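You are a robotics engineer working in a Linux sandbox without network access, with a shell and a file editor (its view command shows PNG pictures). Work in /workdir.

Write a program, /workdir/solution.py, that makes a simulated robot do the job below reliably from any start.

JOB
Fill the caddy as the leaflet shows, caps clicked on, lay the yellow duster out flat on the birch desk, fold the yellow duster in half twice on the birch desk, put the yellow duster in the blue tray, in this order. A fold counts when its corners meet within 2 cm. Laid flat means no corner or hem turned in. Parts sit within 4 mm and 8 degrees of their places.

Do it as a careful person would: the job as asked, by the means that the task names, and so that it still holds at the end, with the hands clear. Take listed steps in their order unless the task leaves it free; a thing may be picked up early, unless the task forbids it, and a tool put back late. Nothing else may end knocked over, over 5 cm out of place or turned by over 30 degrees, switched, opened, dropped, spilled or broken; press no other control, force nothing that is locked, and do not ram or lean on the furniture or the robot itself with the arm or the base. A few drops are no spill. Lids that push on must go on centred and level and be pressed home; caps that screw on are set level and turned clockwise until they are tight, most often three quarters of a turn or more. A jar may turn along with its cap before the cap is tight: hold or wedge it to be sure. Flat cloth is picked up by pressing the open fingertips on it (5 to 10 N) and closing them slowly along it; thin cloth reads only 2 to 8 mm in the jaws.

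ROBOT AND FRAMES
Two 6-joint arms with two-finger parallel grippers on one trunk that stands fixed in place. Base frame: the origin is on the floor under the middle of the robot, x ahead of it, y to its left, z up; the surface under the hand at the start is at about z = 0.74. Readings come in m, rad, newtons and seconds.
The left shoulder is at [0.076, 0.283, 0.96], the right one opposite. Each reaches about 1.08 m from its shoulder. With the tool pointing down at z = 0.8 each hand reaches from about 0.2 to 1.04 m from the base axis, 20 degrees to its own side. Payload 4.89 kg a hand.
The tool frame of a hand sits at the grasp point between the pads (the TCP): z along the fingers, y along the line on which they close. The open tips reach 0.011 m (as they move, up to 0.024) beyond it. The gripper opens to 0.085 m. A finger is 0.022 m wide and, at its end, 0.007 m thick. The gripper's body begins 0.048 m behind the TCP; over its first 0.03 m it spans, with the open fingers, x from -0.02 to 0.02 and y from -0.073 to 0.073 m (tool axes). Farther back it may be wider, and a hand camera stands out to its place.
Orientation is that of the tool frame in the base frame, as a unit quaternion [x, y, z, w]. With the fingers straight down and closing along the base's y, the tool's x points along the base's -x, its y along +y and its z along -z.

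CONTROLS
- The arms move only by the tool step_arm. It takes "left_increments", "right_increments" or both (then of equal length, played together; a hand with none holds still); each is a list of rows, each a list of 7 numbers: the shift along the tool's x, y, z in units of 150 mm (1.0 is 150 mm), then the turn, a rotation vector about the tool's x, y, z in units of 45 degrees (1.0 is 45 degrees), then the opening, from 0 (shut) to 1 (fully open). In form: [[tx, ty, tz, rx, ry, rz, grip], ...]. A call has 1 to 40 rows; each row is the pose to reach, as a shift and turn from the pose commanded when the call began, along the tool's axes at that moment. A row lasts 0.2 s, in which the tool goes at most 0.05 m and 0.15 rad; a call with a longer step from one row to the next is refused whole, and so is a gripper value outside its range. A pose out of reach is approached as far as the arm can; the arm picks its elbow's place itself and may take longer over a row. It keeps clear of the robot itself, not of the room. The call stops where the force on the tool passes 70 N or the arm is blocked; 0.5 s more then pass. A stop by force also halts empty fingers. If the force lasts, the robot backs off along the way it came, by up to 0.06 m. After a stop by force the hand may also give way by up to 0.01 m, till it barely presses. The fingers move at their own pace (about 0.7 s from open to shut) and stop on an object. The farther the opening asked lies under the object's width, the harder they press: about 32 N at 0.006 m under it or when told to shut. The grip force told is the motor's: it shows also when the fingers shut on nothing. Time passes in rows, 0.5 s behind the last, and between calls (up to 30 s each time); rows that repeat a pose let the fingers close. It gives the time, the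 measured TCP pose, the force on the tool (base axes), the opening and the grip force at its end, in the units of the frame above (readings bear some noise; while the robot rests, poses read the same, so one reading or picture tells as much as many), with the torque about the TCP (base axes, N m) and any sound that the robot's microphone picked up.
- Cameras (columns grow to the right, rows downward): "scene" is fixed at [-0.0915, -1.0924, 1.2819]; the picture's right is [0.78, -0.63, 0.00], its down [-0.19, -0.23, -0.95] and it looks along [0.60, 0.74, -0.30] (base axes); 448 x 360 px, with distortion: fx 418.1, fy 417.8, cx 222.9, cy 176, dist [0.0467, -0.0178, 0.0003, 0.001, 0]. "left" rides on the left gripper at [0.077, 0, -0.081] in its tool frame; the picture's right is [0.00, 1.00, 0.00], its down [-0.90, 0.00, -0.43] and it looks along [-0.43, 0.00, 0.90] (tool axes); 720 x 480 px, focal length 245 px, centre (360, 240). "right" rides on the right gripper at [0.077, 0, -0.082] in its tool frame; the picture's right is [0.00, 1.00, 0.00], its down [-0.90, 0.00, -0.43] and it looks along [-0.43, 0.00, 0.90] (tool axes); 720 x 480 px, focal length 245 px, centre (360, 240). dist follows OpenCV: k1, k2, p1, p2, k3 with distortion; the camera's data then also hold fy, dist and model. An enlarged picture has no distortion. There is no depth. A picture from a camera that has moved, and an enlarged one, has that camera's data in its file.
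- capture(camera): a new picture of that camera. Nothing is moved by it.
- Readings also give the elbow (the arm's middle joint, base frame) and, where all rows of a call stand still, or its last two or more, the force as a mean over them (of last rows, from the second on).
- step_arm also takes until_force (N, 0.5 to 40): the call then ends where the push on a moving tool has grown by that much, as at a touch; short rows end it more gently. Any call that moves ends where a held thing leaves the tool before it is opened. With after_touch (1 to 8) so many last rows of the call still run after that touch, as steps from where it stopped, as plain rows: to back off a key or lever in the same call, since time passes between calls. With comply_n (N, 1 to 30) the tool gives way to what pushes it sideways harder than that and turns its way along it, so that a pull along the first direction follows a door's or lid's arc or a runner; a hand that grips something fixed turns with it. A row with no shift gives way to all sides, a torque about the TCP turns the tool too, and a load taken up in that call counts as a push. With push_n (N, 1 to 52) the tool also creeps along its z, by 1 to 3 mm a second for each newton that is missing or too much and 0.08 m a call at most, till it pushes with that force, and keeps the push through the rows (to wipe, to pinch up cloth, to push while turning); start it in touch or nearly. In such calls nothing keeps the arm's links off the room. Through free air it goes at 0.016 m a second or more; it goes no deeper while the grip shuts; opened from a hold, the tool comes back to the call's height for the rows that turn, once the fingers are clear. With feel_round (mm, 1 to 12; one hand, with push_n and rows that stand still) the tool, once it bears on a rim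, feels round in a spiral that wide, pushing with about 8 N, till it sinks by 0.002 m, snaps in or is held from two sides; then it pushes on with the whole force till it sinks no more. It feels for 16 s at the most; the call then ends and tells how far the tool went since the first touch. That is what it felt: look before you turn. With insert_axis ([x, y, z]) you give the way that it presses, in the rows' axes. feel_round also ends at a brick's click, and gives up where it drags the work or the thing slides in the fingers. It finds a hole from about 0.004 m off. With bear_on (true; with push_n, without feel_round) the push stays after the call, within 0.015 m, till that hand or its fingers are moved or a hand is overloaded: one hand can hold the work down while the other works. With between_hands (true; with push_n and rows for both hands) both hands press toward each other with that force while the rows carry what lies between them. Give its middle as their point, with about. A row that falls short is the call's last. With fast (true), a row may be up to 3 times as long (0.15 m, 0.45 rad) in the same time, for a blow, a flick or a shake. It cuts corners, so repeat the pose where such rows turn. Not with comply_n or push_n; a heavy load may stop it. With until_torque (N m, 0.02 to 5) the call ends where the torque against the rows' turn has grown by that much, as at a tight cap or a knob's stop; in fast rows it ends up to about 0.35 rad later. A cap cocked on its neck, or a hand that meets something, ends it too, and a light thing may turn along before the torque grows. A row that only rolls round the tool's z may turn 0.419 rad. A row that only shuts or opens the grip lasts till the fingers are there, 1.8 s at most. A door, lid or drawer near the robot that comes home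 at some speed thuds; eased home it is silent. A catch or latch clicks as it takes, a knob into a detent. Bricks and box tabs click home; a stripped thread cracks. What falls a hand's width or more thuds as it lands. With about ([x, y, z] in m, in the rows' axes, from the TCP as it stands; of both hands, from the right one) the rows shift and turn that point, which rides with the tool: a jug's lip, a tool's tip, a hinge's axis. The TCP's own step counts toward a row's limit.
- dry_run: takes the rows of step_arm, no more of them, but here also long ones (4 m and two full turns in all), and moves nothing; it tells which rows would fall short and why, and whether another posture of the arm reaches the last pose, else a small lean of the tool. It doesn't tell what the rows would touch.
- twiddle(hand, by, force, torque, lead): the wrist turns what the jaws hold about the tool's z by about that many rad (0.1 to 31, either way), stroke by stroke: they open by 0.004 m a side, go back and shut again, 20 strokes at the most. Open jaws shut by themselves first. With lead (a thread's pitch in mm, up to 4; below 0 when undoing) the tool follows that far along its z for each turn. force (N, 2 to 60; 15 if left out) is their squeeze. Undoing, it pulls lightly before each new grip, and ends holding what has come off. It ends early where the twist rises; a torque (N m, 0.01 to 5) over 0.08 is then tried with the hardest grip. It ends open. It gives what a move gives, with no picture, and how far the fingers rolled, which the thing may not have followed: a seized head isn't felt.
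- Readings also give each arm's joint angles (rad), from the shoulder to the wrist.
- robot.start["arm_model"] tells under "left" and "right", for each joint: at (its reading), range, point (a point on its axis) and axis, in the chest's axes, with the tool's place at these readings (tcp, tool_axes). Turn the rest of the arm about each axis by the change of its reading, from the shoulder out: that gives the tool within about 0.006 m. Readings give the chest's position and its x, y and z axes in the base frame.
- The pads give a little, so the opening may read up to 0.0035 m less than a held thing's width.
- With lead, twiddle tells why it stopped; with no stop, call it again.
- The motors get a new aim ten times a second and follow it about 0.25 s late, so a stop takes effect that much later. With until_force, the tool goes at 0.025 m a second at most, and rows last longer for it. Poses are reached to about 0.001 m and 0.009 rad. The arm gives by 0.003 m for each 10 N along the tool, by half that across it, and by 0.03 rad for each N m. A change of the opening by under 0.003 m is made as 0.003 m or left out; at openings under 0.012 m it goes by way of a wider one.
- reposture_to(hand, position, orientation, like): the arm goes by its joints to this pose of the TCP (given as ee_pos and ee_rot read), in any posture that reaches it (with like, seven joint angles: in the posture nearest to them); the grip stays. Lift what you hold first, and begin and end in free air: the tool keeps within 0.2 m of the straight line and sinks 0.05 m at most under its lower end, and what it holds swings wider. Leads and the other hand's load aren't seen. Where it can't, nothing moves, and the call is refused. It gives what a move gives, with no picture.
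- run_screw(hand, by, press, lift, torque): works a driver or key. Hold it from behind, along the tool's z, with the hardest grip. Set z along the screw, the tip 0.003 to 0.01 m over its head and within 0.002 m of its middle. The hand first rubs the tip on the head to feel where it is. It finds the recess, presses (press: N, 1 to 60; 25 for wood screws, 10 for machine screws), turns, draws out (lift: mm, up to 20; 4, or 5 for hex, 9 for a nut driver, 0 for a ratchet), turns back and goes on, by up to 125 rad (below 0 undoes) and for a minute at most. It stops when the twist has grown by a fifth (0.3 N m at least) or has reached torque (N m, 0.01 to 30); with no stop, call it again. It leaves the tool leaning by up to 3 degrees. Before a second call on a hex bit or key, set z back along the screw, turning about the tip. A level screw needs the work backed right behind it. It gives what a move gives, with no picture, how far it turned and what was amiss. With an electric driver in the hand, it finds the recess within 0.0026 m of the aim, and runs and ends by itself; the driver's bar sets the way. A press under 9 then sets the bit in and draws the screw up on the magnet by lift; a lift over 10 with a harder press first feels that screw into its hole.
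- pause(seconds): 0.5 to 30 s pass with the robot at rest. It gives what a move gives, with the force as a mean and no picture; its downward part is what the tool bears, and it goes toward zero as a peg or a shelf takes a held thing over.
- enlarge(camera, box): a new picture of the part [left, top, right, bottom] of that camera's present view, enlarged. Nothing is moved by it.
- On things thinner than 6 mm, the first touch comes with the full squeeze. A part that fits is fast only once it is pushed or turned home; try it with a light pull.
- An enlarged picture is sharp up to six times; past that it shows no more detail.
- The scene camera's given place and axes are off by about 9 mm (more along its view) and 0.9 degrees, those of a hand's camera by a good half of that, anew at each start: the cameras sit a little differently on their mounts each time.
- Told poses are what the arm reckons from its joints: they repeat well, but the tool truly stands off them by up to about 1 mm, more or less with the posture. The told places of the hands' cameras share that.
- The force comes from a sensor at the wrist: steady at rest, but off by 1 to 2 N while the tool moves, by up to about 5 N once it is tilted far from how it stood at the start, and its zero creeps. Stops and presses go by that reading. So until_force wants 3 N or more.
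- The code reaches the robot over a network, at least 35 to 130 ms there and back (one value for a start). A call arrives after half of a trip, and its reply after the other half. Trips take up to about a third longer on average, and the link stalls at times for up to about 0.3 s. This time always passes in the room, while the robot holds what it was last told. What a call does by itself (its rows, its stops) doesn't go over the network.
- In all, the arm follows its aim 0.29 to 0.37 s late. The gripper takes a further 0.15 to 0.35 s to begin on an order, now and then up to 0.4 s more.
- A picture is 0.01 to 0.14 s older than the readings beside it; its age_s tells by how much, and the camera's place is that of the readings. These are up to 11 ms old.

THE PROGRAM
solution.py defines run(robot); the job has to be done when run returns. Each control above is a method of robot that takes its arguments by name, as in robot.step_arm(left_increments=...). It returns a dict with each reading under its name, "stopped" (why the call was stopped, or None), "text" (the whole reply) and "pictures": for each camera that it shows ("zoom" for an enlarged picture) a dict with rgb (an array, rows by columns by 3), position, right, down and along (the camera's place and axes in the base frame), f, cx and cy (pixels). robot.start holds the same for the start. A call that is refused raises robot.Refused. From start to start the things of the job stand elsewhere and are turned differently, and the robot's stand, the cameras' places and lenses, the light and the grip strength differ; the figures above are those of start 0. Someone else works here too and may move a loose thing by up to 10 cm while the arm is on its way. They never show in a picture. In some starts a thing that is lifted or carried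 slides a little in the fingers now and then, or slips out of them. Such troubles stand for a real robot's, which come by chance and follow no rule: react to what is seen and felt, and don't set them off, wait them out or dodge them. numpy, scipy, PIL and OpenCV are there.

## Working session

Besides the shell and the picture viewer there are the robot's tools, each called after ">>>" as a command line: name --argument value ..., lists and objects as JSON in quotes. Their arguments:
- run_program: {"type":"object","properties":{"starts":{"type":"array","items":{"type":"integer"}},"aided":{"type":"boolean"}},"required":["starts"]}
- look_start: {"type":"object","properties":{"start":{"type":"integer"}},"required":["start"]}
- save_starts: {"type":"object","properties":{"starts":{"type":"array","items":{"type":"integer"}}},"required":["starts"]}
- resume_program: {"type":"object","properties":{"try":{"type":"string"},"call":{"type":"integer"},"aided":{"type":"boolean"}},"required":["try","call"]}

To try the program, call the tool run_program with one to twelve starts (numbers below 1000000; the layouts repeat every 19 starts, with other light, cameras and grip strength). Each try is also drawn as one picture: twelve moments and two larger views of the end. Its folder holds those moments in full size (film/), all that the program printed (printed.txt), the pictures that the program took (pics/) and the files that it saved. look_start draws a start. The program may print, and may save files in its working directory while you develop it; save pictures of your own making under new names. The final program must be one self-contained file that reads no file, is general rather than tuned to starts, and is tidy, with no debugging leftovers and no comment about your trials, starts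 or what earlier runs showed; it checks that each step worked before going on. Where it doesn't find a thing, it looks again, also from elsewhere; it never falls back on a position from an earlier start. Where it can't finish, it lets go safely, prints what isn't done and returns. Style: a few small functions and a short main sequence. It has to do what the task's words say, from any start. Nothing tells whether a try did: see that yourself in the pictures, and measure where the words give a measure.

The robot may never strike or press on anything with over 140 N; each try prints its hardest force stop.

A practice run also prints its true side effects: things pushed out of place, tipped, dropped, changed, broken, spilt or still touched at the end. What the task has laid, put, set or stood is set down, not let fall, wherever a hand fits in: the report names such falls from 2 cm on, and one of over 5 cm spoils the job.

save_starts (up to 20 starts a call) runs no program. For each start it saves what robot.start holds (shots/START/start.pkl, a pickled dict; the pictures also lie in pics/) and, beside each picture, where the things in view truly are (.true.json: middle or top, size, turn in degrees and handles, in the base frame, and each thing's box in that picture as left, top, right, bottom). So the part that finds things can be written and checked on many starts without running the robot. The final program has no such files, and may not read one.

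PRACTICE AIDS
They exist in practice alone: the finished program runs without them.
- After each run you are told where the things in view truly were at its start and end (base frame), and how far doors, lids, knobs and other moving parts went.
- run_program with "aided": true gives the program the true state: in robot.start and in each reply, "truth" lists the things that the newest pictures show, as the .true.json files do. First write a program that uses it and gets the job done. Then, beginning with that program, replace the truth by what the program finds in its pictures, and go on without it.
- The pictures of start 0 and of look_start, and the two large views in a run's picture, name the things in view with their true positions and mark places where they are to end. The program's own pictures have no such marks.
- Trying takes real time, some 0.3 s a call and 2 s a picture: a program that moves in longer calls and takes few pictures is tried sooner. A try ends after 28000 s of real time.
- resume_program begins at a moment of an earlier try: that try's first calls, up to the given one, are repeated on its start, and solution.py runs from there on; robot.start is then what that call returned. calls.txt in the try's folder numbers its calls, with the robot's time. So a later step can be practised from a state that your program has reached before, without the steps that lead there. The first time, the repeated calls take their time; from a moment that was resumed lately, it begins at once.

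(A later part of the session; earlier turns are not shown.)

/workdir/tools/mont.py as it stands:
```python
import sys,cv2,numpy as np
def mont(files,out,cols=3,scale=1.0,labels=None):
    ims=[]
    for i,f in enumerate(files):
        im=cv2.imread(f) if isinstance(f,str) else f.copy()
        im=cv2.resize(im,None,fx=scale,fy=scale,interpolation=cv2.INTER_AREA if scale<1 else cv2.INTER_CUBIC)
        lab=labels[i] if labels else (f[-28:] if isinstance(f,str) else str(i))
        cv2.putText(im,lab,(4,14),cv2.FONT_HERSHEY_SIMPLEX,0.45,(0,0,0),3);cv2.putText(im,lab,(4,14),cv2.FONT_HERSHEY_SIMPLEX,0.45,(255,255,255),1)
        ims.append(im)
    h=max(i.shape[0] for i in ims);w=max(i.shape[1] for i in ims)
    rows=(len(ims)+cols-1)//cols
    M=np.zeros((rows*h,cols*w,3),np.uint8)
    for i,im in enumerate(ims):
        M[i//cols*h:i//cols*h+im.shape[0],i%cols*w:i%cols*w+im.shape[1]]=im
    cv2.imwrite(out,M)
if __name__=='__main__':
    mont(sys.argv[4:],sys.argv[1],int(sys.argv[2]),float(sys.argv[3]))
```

View /workdir/view/a.png

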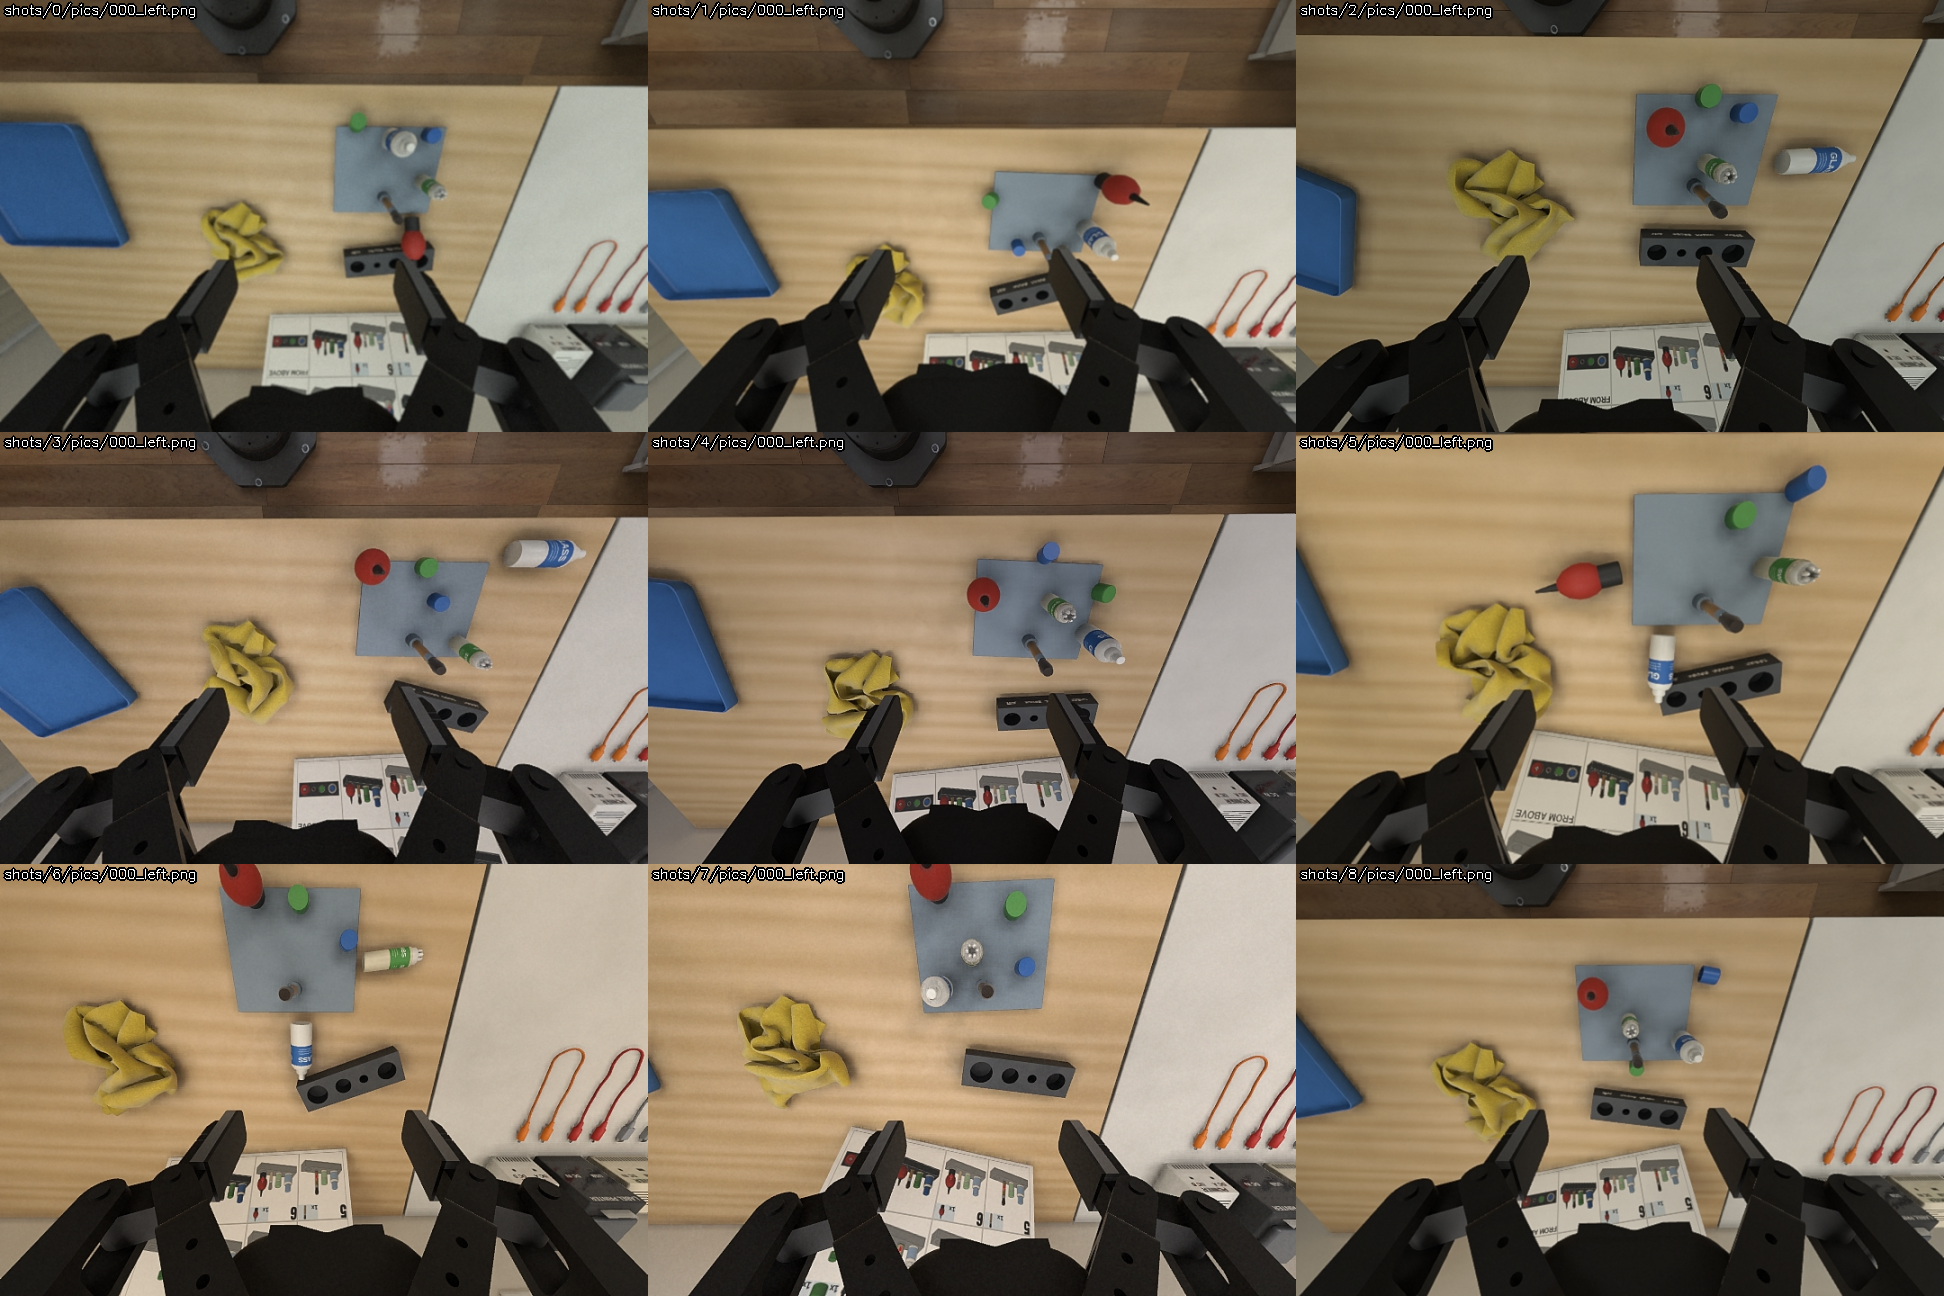

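View /workdir/view/b.png

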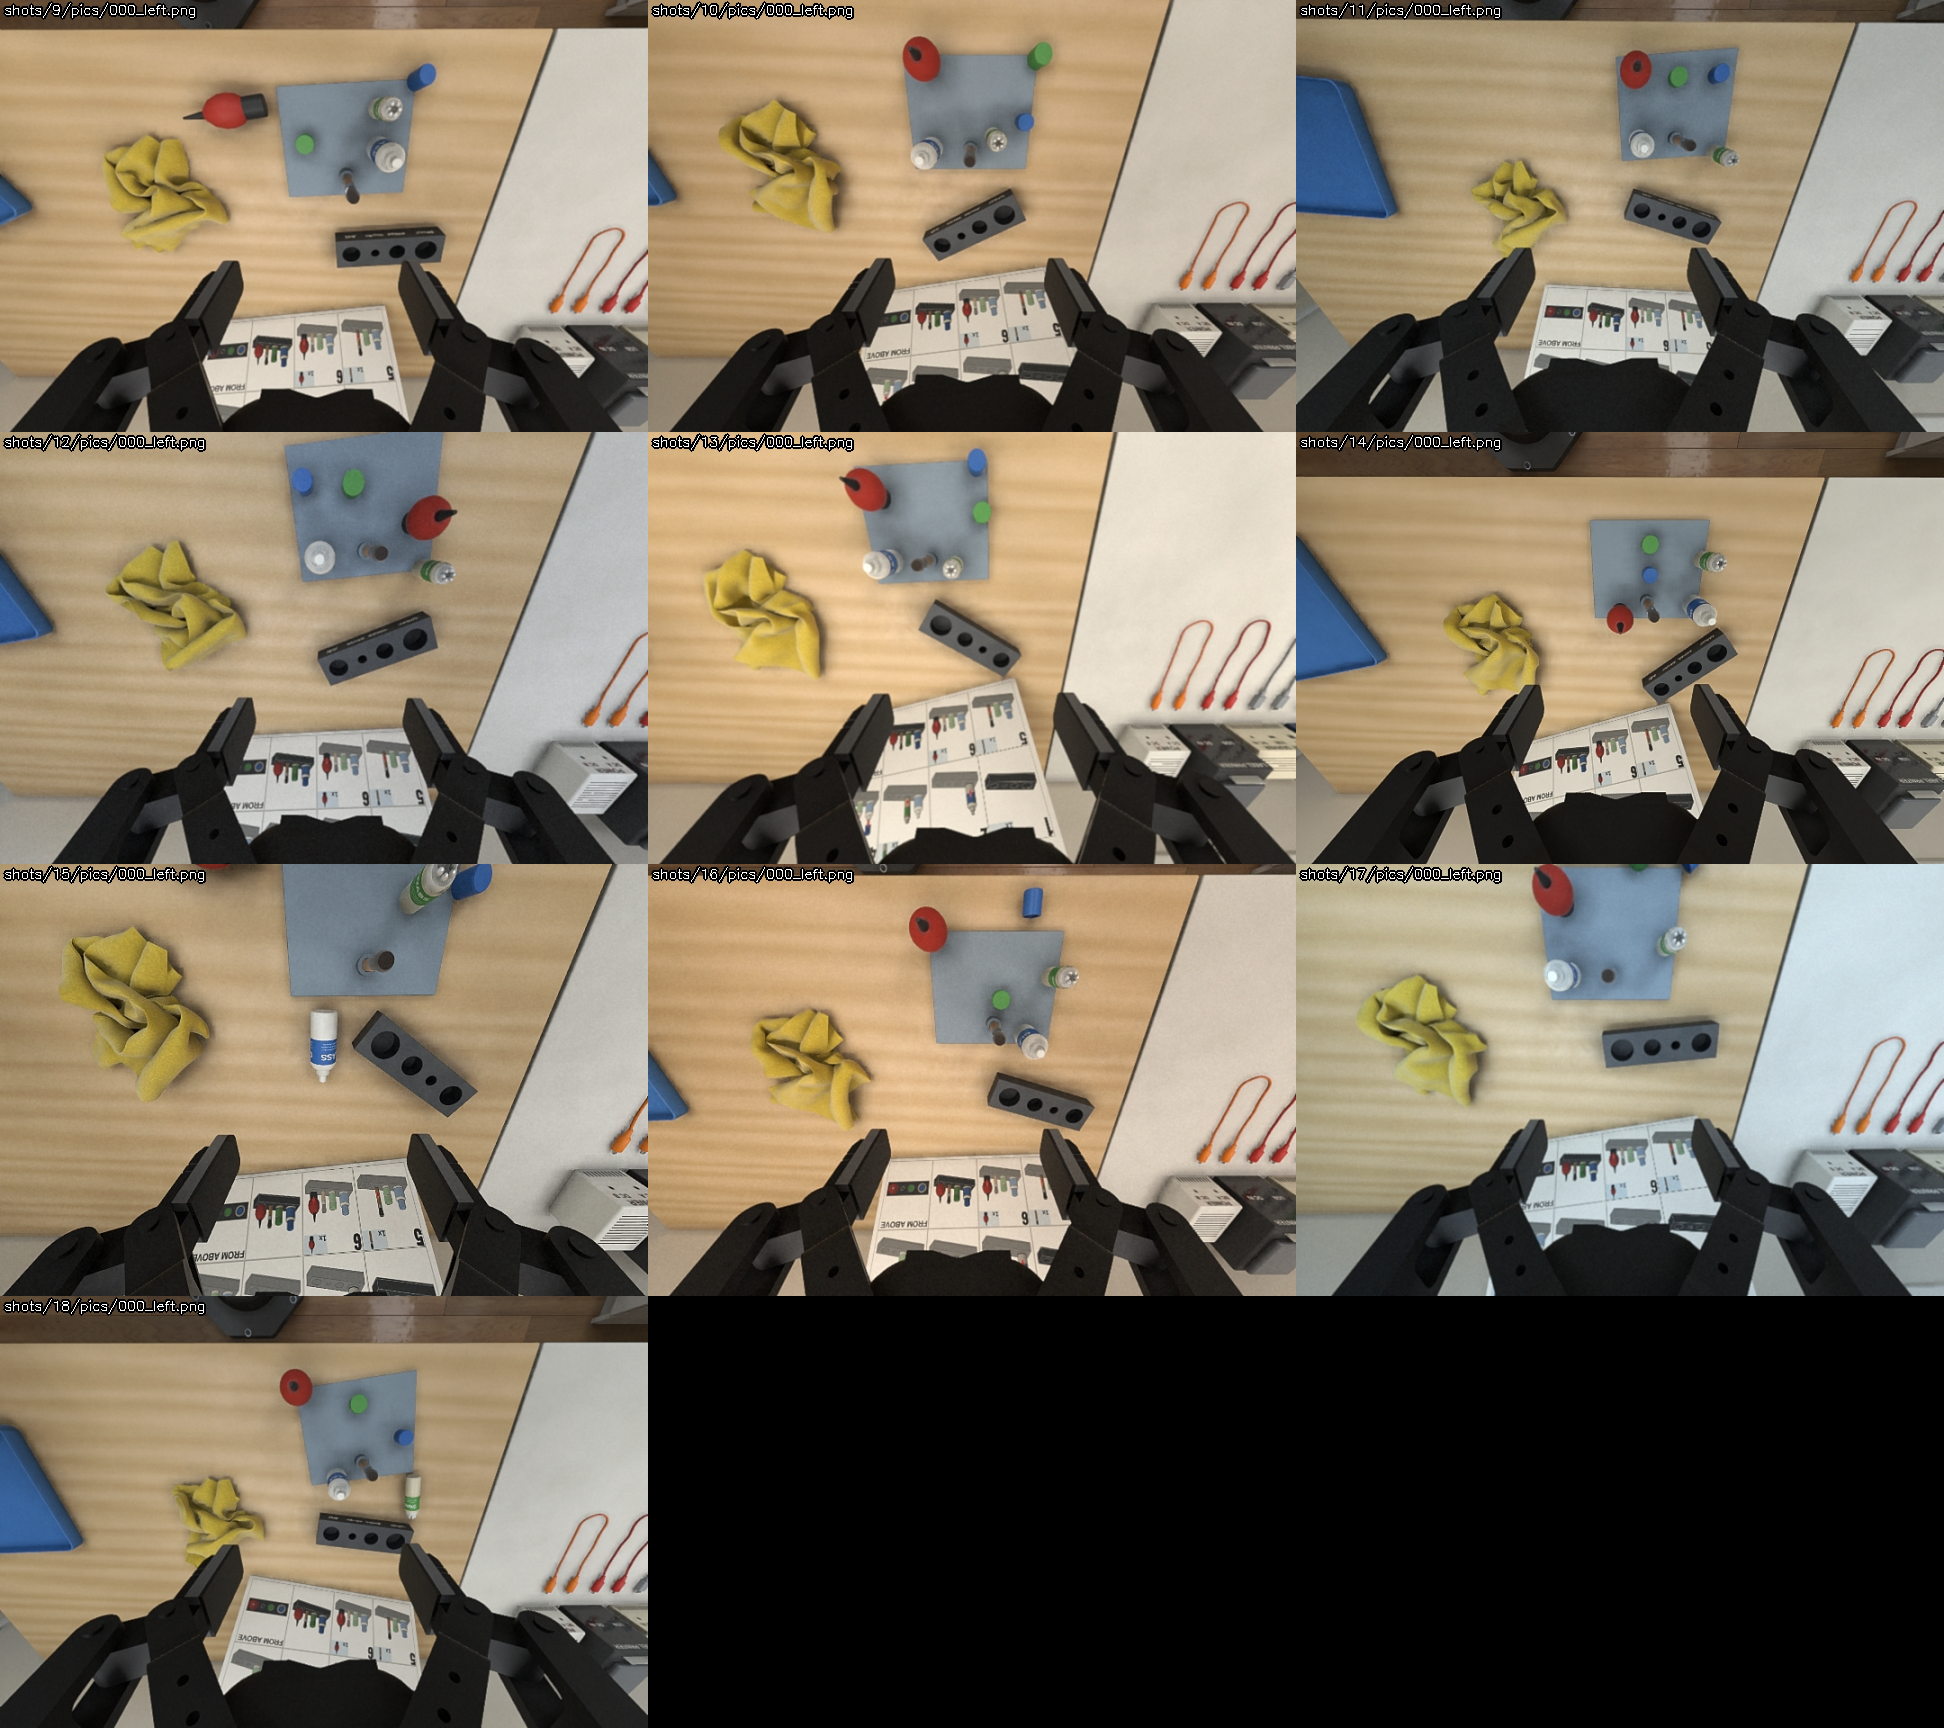

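```bash
cd /workdir; cat > solution.py <<'E'
import numpy as np, time
from scipy.spatial.transform import Rotation as Rot
def rows_to(r,hand,p,R,grip=1.0):
    p0=np.array(r[hand+'_ee_pos']);R0=Rot.from_quat(r[hand+'_ee_rot'])
    d=R0.inv().apply(np.array(p)-p0); w=(R0.inv()*R).as_rotvec()
    n=int(max(np.linalg.norm(d)/0.045,np.linalg.norm(w)/0.14))+1
    return [list(d*(i+1)/n/0.15)+list(w*(i+1)/n/(np.pi/4))+[grip] for i in range(n)]
def run(robot):
    r=robot.start
    D=Rot.from_quat([0,1,0,0])
    print([m for m in dir(robot) if not m.startswith('_')])
    t=time.time()
    r=robot.step_arm(left_increments=rows_to(r,'left',[0.7,0.33,1.02],Rot.from_euler('y',-40,degrees=True)*D))
    print(time.time()-t, r['text'], list(r), list(r['pictures']))
    t=time.time()
    r=robot.capture(camera='left');print(time.time()-t, r['text'],list(r), list(r['pictures']))
    t=time.time()
    r2=robot.enlarge(camera='left',box=[200,60,520,280]);print(time.time()-t, r2['text'],list(r2), {k:(v if k!='rgb' else v.shape) for k,v in r2['pictures']['zoom'].items()})
    r=robot.pause(seconds=0.5)
    print(r['text'])
    r=robot.step_arm(left_increments=rows_to(r,'left',[0.62,0.42,1.0],D))
    r2=robot.capture(camera='left')
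    r2=robot.enlarge(camera='left',box=[240,60,480,300])
    r2=robot.enlarge(camera='scene',box=[0,50,200,230])
    r2=robot.enlarge(camera='scene',box=[120,160,280,280])
E
```

```text
(no output)
```

>>> run_program --starts '[2]' --aided true

```text
start 2: the program ran to its end; ended at 5 s after 9 calls; force stops 0; side effects: none; picture: runs/002_start2/film.png
truly, at the start (base frame, m): cleaning caddy middle [0.714, 0.375, 0.757], turned -91.0 degrees; mister bottle middle [0.553, 0.541, 0.759], turned 3.0 degrees; swab tube middle [0.559, 0.375, 0.786], turned -78.0 degrees; dusting brush middle [0.597, 0.362, 0.802], turned -90.0 degrees; air blower middle [0.505, 0.296, 0.805], turned -90.0 degrees; mister cap middle [0.488, 0.411, 0.76], turned -157.0 degrees; tube cap middle [0.468, 0.359, 0.757], turned -62.0 degrees; yellow duster middle [0.645, 0.056, 0.758], its own corners [[0.603, -0.001, 0.741], [0.56, 0.108, 0.757], [0.754, 0.064, 0.741], [0.728, -0.02, 0.741]], 21% lying open; birch desk top [0.799, 0.037, 0.74], turned 90.0 degrees; blue tray top [0.658, -0.371, 0.744], turned -119.0 degrees; bottle board middle [0.549, 0.362, 0.754], turned -90.0 degrees; blue tray middle [0.658, -0.371, 0.754], turned -119.0 degrees
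truly, at the end (base frame, m): cleaning caddy middle [0.714, 0.375, 0.757], turned -91.0 degrees; mister bottle middle [0.553, 0.541, 0.759], turned 3.0 degrees; swab tube middle [0.559, 0.375, 0.786], turned -78.0 degrees; dusting brush middle [0.597, 0.362, 0.802], turned -90.0 degrees; air blower middle [0.505, 0.296, 0.805], turned -90.0 degrees; mister cap middle [0.488, 0.411, 0.76], turned -157.0 degrees; tube cap middle [0.468, 0.359, 0.757], turned -62.0 degrees; yellow duster middle [0.645, 0.056, 0.758], its own corners [[0.603, -0.001, 0.741], [0.56, 0.108, 0.757], [0.754, 0.064, 0.741], [0.728, -0.02, 0.741]], 21% lying open; birch desk top [0.799, 0.037, 0.74], turned 90.0 degrees; blue tray top [0.658, -0.371, 0.744], turned -119.0 degrees; bottle board middle [0.549, 0.362, 0.754], turned -90.0 degrees; blue tray middle [0.658, -0.371, 0.754], turned -119.0 degrees
]
2.3017477989196777 t: 1.7
left_ee_pos: [0.6997, 0.3303, 1.0206]
left_ee_rot: [0.001, 0.94, 0.0, 0.341]
left_contact_force: [-1.6, 0.1, 1.7]
left_torque: [-0.02, -0.06, -0.02]
left_opening: 0.0853
left_grasp_force: 0.0
left_joint angles: [-0.093, 0.197, 0.0, 2.016, 2.908, 1.51, -0.073]
left_elbow: [0.143, 0.4211, 1.377]
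right_ee_pos: [0.5402, -0.1487, 1.0248]
right_ee_rot: [0.0, 1.0, 0.0, 0.0]
right_contact_force: [0.2, 0.1, 0.0]
right_torque: [-0.01, 0.02, 0.0]
right_opening: 0.0853
right_grasp_force: 0.0
right_joint angles: [0.269, 0.141, 0.0, 1.724, 1.866, 1.571, 0.269]
right_elbow: [0.1159, -0.397, 1.381]
left joints allow a turn about the tool's z of: [2.967, -3.142]
chest position: [0.0, -0.0001, 0.9598]
chest axes: [[1.0, 0.0, -0.0001], [0.0, 1.0, 0.0], [0.0001, 0.0, 1.0]] ['stopped', 'text', 't', 'left_ee_pos', 'left_ee_rot', 'left_contact_force', 'left_torque', 'left_opening', 'left_grasp_force', 'left_joint angles', 'left_elbow', 'right_ee_pos', 'right_ee_rot', 'right_contact_force', 'right_torque', 'right_opening', 'right_grasp_force', 'right_joint angles', 'right_elbow', "left joints allow a turn about the tool's z of", 'chest position', 'chest axes', 'truth', 'pictures'] []
1.3712491989135742 taken ['stopped', 'text', 'taken', 'truth', 'pictures'] ['left']
0.7125825881958008 2.18 times; it has an f, cx and cy of its own ['stopped', 'text', '2.18 times; it has an f, cx and cy of its own', 'truth', 'pictures'] {'position': array([0.588 , 0.3316, 1.033 ]), 'right': array([-1.e-04,  1.e+00,  2.e-04]), 'down': array([ 4.147e-01, -1.000e-04,  9.099e-01]), 'along': array([ 9.099e-01,  2.000e-04, -4.147e-01]), 'f': 535.5, 'cx': 360.0, 'cy': 392.7, 'age_s': 0.02, 'rgb': (480, 720, 3)}
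t: 2.9
left_ee_pos: [0.6996, 0.3303, 1.0201]
left_ee_rot: [0.001, 0.939, 0.0, 0.343]
left_contact_force: [-1.6, 0.0, 1.2]
left_mean force: [-1.52, 0.06, 1.16]
left_torque: [0.0, -0.08, -0.02]
left_opening: 0.0853
left_grasp_force: 0.0
left_joint angles: [-0.093, 0.197, 0.0, 2.018, 2.913, 1.511, -0.072]
left_elbow: [0.1439, 0.421, 1.3768]
right_ee_pos: [0.5402, -0.1487, 1.0248]
right_ee_rot: [0.0, 1.0, 0.0, 0.0]
right_contact_force: [0.1, -0.1, 0.1]
right_mean force: [0.13, -0.07, -0.04]
right_torque: [0.01, 0.01, 0.0]
right_opening: 0.0853
right_grasp_force: 0.0
right_joint angles: [0.269, 0.141, 0.0, 1.724, 1.866, 1.571, 0.269]
right_elbow: [0.1159, -0.397, 1.381]
chest position: [-0.0001, -0.0001, 0.9598]
chest axes: [[1.0, 0.0, 0.0], [0.0, 1.0, 0.0], [0.0, 0.0, 1.0]]
```

```bash
cd /workdir; ls -R runs/002_start2; cat runs/002_start2/calls.txt; head -c 600 runs/002_start2/printed.txt
```

```text
runs/002_start2:
calls.txt
film
film.png
pics
printed.txt
solution.py

runs/002_start2/film:
00_0s.png
01_0s.png
02_0s.png
03_5s.png
04_5s.png
05_5s.png
06_5s.png
07_5s.png
08_5s.png
09_5s.png
10_5s.png
11_5s.png

runs/002_start2/pics:
000_left.json
000_left.png
000_right.json
000_right.png
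000_scene.json
000_scene.png
002_left.json
002_left.png
003_zoom.json
003_zoom.png
006_left.json
006_left.png
007_zoom.json
007_zoom.png
008_zoom.json
008_zoom.png
010_zoom.json
010_zoom.png
1 1.7 s step_arm
2 1.8 s capture
3 1.8 s enlarge
4 2.9 s pause
5 4.8 s step_arm
6 4.8 s capture
7 4.9 s enlarge
8 5.1 s enlarge
9 5.2 s enlarge
['Refused', 'start']
2.3017477989196777 t: 1.7
left_ee_pos: [0.6997, 0.3303, 1.0206]
left_ee_rot: [0.001, 0.94, 0.0, 0.341]
left_contact_force: [-1.6, 0.1, 1.7]
left_torque: [-0.02, -0.06, -0.02]
left_opening: 0.0853
left_grasp_force: 0.0
left_joint angles: [-0.093, 0.197, 0.0, 2.016, 2.908, 1.51, -0.073]
left_elbow: [0.143, 0.4211, 1.377]
right_ee_pos: [0.5402, -0.1487, 1.0248]
right_ee_rot: [0.0, 1.0, 0.0, 0.0]
right_contact_force: [0.2, 0.1, 0.0]
right_torque: [-0.01, 0.02, 0.0]
right_opening: 0.0853
right_grasp_force: 0.0
right_joint angles: [0.269, 0.141, 0.0, 1.724, 1.866, 1.571, 0.269]
```

```bash
cd /workdir; python3 tools/mont.py view/a.png 2 1.2 runs/002_start2/pics/{002_left,003_zoom,006_left,007_zoom,008_zoom,010_zoom}.png
```

```text
(no output)
```

View /workdir/view/a.png

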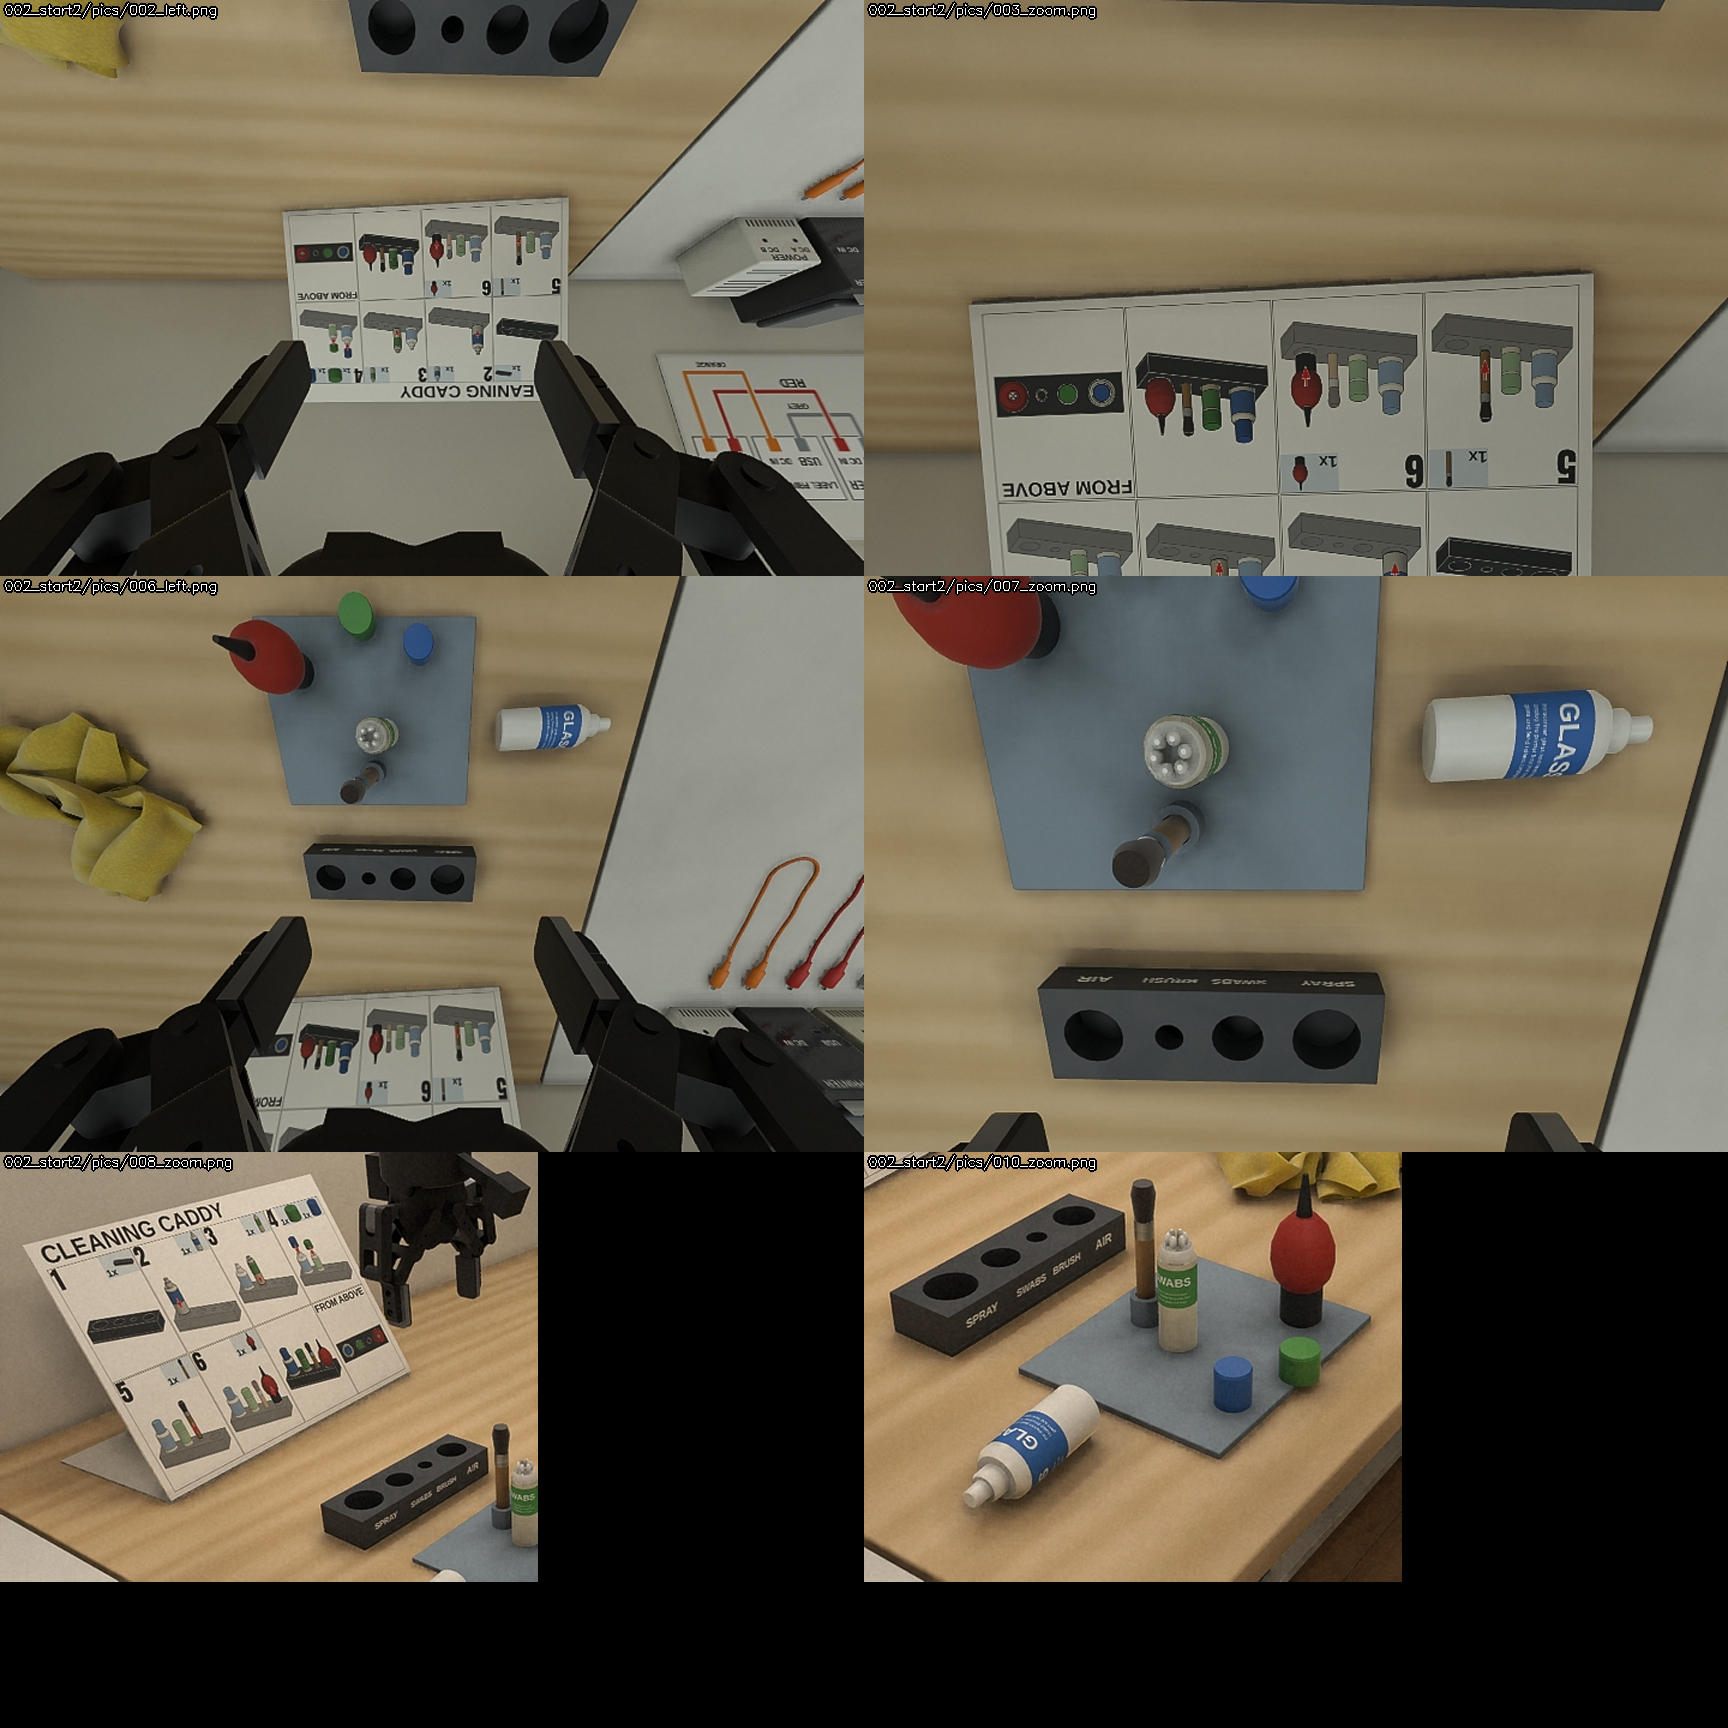

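```bash
cd /workdir; mkdir -p src; cat > src/lib0.py <<'E'
import numpy as np, time, cv2, pickle
from scipy.spatial.transform import Rotation as Rot
DESK=0.74
def down(yaw=0.0,tilt=0.0):
    return Rot.from_euler('z',yaw)*Rot.from_euler('y',-tilt)*Rot.from_quat([0,1,0,0])
class Bot:
    def __init__(s,robot):
        s.robot=robot; s.r=robot.start; s.cmd={}; s.grip={}
        for h in ('left','right'):
            s.cmd[h]=s.pose(h); s.grip[h]=min(1.0,s.r[h+'_opening']/0.085)
            if s.grip[h]<0.12: s.grip[h]=0.0
        s.truth=robot.start.get('truth')
    def pose(s,h): return np.array(s.r[h+'_ee_pos']),Rot.from_quat(s.r[h+'_ee_rot'])
    def row(s,h,p,R,g):
        p0,R0=s.cmd[h]
        return [float(v) for v in list(R0.inv().apply(np.array(p)-p0)/0.15)+list((R0.inv()*R).as_rotvec()/(np.pi/4))+[g]]
    def play(s,paths,**kw):
        n=max(len(v) for v in paths.values())
        paths={h:v+[v[-1]]*(n-len(v)) for h,v in paths.items()}
        for i in range(0,n,40):
            t=time.time()
            r=s.robot.step_arm(**{h+'_increments':[s.row(h,*q) for q in v[i:i+40]] for h,v in paths.items()},**kw)
            s.r=r; s.truth=r.get('truth',s.truth)
            for h,v in paths.items():
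                p,R,g=v[i:i+40][-1]; s.grip[h]=g
                s.cmd[h]=s.pose(h) if (r['stopped'] or 'push_n' in kw or 'comply_n' in kw) else (np.array(p,float),R)
                print(f"t={r['t']} real={time.time()-t:.1f} {h} n={len(v[i:i+40])} aim={np.round(p,4)} pos={r[h+'_ee_pos']} F={r[h+'_contact_force']} open={r[h+'_opening']} gf={r[h+'_grasp_force']} stop={r['stopped']}", [l for l in r['text'].split('\n') if not l.startswith(('t:','left_','right_','chest','left joints','right joints'))])
            if r['stopped']: break
        return r
    def line(s,h,pts,step=0.045,turn=0.14):
        p0,R0=s.cmd[h]; g0=s.grip[h]; out=[]
        for p,R,g in pts:
            p=p0 if p is None else np.array(p,float); R=R0 if R is None else R; g=g0 if g is None else g
            w=(R0.inv()*R).as_rotvec()
            n=int(max(np.linalg.norm(p-p0)/step,np.linalg.norm(w)/turn))+1
            out+=[(p0+(p-p0)*(i+1)/n,R0*Rot.from_rotvec(w*(i+1)/n),g) for i in range(n)]
            p0,R0,g0=p,R,g
        return out
    def go(s,h,p=None,R=None,g=None,step=0.045,**kw):
        return s.play({h:s.line(h,[(p,R,g)],step)},**kw)
    def go2(s,L,Rr,step=0.045,**kw):
        a=s.line('left',[L],step);b=s.line('right',[Rr],step);n=max(len(a),len(b))
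        def res(h,q):
            p0,R0=s.cmd[h];p,R,g=q[-1];w=(R0.inv()*R).as_rotvec()
            return [(p0+(p-p0)*(i+1)/n,R0*Rot.from_rotvec(w*(i+1)/n),g) for i in range(n)]
        return s.play({'left':res('left',a),'right':res('right',b)},**kw)
    def cap(s,c):
        r=s.robot.capture(camera=c); s.truth=r.get('truth',s.truth); return r['pictures'][c]
    def zoom(s,c,box):
        r=s.robot.enlarge(camera=c,box=[int(v) for v in box]); s.truth=r.get('truth',s.truth); return r['pictures']['zoom']
    def thing(s,name):
        T=s.truth['things'] if isinstance(s.truth,dict) else s.truth
        for t in T:
            if t['name']==name and 'centre' in t: return t
def project(pic,P):
    d=np.atleast_2d(P)-pic['position']; z=d@pic['along']
    return np.c_[pic['cx']+pic['f']*(d@pic['right'])/z,pic['cy']+pic['f']*(d@pic['down'])/z]
def zoom_at(b,c,pic,P,size):
    u=project(pic,P)[0]; d=np.linalg.norm(np.array(P)-pic['position']); h=size/2*pic['f']/d
    H,W=pic['rgb'].shape[:2]; w=h*W/H
    return b.zoom(c,[max(0,u[0]-w),max(0,u[1]-h),min(W,u[0]+w),min(H,u[1]+h)])
E
cat > src/e1.py <<'E'
def pinch(b,h,p,yaw,op=0.04,f=7):
    R=down(yaw)
    b.go(h,[p[0],p[1],0.83],R,op/0.085)
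    b.go(h,[p[0],p[1],0.775])
    b.go(h,[p[0],p[1],0.745],step=0.005,until_force=4)
    p0,R=b.cmd[h]
    b.play({h:[(p0,R,op/0.085)]*3+[(p0,R,op/0.085*(1-(i+1)/8)) for i in range(8)]+[(p0,R,0)]*2},push_n=f)
def run(robot):
    b=Bot(robot); sc=robot.start['pictures']['scene']
    print(b.truth)
    d=b.thing('yellow duster'); c=np.array(d['centre'])
    b.go2(([0.55,0.42,1.05],down(),1),([c[0]-0.03,c[1],0.98],down(),1))
    p=b.cap('right'); zoom_at(b,'right',p,c,0.28)
    C=np.array(d['own_corners']); print(C)
    k=3
    v=(c-C[k])[:2]; v/=np.linalg.norm(v)
    q=C[k][:2]+v*0.02
    yaw=np.arctan2(v[1],v[0]); yaw=(yaw+np.pi/2)%np.pi-np.pi/2
    pinch(b,'right',q,yaw)
    b.cap('right')
    b.go('right',[q[0],q[1],0.85]); b.cap('right');print(b.thing('yellow duster'))
    b.go('right',[0.65,0.0,1.25],down()); print(b.thing('yellow duster'))
    robot.pause(seconds=1.5)
    b.cap('scene'); print(b.thing('yellow duster'))
    b.cap('left')
    b.go('right',[0.65,0.0,1.15],down())
    b.go('right',[0.5,0.0,1.0],down(),step=0.03)
    b.go('right',[0.42,0.0,0.78],down(),step=0.03)
    b.go('right',None,None,0.6)
    b.go('right',[0.6,0.0,1.1],down(),1)
    b.cap('right');print(b.thing('yellow duster'))
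E
cat src/lib0.py src/e1.py > solution.py
```

```text
(no output)
```

>>> run_program --starts '[2]' --aided true

```text
start 2: the program ran to its end; ended at 29 s after 20 calls; force stops 0; side effects: none; picture: runs/003_start2/film.png
truly, at the start (base frame, m): cleaning caddy middle [0.714, 0.375, 0.757], turned -91.0 degrees; mister bottle middle [0.553, 0.541, 0.759], turned 3.0 degrees; swab tube middle [0.559, 0.375, 0.786], turned -78.0 degrees; dusting brush middle [0.597, 0.362, 0.802], turned -90.0 degrees; air blower middle [0.505, 0.296, 0.805], turned -90.0 degrees; mister cap middle [0.488, 0.411, 0.76], turned -157.0 degrees; tube cap middle [0.468, 0.359, 0.757], turned -62.0 degrees; yellow duster middle [0.645, 0.056, 0.758], its own corners [[0.603, -0.001, 0.741], [0.56, 0.108, 0.757], [0.754, 0.064, 0.741], [0.728, -0.02, 0.741]], 21% lying open; birch desk top [0.799, 0.037, 0.74], turned 90.0 degrees; blue tray top [0.658, -0.371, 0.744], turned -119.0 degrees; bottle board middle [0.549, 0.362, 0.754], turned -90.0 degrees; blue tray middle [0.658, -0.371, 0.754], turned -119.0 degrees
truly, at the end (base frame, m): cleaning caddy middle [0.714, 0.375, 0.757], turned -91.0 degrees; mister bottle middle [0.553, 0.541, 0.759], turned 3.0 degrees; swab tube middle [0.559, 0.375, 0.786], turned -78.0 degrees; dusting brush middle [0.597, 0.362, 0.802], turned -90.0 degrees; air blower middle [0.505, 0.296, 0.805], turned -90.0 degrees; mister cap middle [0.488, 0.411, 0.76], turned -157.0 degrees; tube cap middle [0.468, 0.359, 0.757], turned -62.0 degrees; yellow duster middle [0.461, 0.016, 0.754], its own corners [[0.572, 0.0, 0.741], [0.599, 0.057, 0.747], [0.485, 0.017, 0.745], [0.435, -0.099, 0.754]], 23% lying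 open; birch desk top [0.799, 0.037, 0.74], turned 90.0 degrees; blue tray top [0.658, -0.371, 0.744], turned -119.0 degrees; bottle board middle [0.549, 0.362, 0.754], turned -90.0 degrees
e row's line, as far along as the tool got ["stopped in row 4 (right hand): the force on the tool changed by as much as was asked; the commanded pose now lies on the row's line, as far along as the tool got"]
t=13.4 real=45.0 right n=13 aim=[ 0.7138 -0.0061  0.7669] pos=[0.7139, -0.0053, 0.7683] F=[0.5, 0.5, 6.2] open=0.0024 gf=32.6 stop=None []
t=14.5 real=8.0 right n=2 aim=[ 0.7132 -0.0065  0.85  ] pos=[0.7124, -0.0076, 0.8462] F=[-0.1, 0.2, -1.0] open=0.0024 gf=33.3 stop=None []
{'name': 'yellow duster', 'centre': [0.649, 0.046, 0.765], 'corners': [[0.551, -0.012, 0.752], [0.699, -0.041, 0.775], [0.787, 0.064, 0.742], [0.656, 0.142, 0.746]], 'top_z': 0.839, 'own_corners': [[0.603, -0.001, 0.741], [0.561, 0.108, 0.758], [0.787, 0.064, 0.742], [0.663, -0.042, 0.751]], 'lies_open': 0.23}
t=17.3 real=20.3 right n=10 aim=[ 0.65 -0.    1.25] pos=[0.6507, -0.0003, 1.2476] F=[-0.3, 0.2, -0.9] open=0.0024 gf=32.4 stop=None []
{'name': 'yellow duster', 'centre': [0.623, 0.006, 1.058], 'corners': [[0.534, -0.041, 0.938], [0.704, -0.03, 1.025], [0.721, 0.02, 1.007], [0.578, 0.052, 0.873]], 'top_z': 1.24, 'own_corners': [[0.639, -0.026, 0.909], [0.601, 0.051, 0.859], [0.626, 0.002, 1.015], [0.659, -0.042, 1.131]], 'lies_open': 0.13}
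{'name': 'yellow duster', 'centre': [0.628, 0.002, 1.057], 'corners': [[0.585, 0.044, 0.87], [0.548, -0.055, 0.936], [0.715, -0.023, 1.023], [0.711, 0.035, 0.99]], 'top_z': 1.239, 'own_corners': [[0.654, -0.028, 0.91], [0.608, 0.046, 0.857], [0.629, 0.004, 1.013], [0.66, -0.044, 1.132]], 'lies_open': 0.12}
t=20.8 real=5.2 right n=3 aim=[0.65 0.   1.15] pos=[0.6509, -0.0009, 1.1466] F=[0.1, -1.1, -0.1] open=0.0024 gf=32.2 stop=None []
t=23.0 real=9.5 right n=8 aim=[0.5 0.  1. ] pos=[0.5002, -0.0004, 0.9972] F=[0.2, -0.1, -0.1] open=0.0024 gf=32.7 stop=None []
t=25.3 real=11.8 right n=8 aim=[0.42 0.   0.78] pos=[0.4199, -0.001, 0.7778] F=[-0.1, -0.1, 2.1] open=0.0024 gf=32.7 stop=None []
t=26.8 real=8.8 right n=1 aim=[0.42 0.   0.78] pos=[0.4195, -0.0013, 0.7771] F=[0.1, -0.5, 0.5] open=0.0508 gf=0.0 stop=None []
t=29.3 real=6.6 right n=9 aim=[0.6 0.  1.1] pos=[0.6008, -0.0005, 1.0967] F=[-0.1, 0.1, -0.2] open=0.0848 gf=0.1 stop=None []
{'name': 'yellow duster', 'centre': [0.461, 0.016, 0.754], 'corners': [[0.365, 0.009, 0.738], [0.435, -0.099, 0.754], [0.599, 0.057, 0.747], [0.562, 0.118, 0.747]], 'top_z': 0.796, 'own_corners': [[0.572, 0.0, 0.741], [0.599, 0.057, 0.747], [0.485, 0.017, 0.745], [0.435, -0.099, 0.754]], 'lies_open': 0.23}
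```

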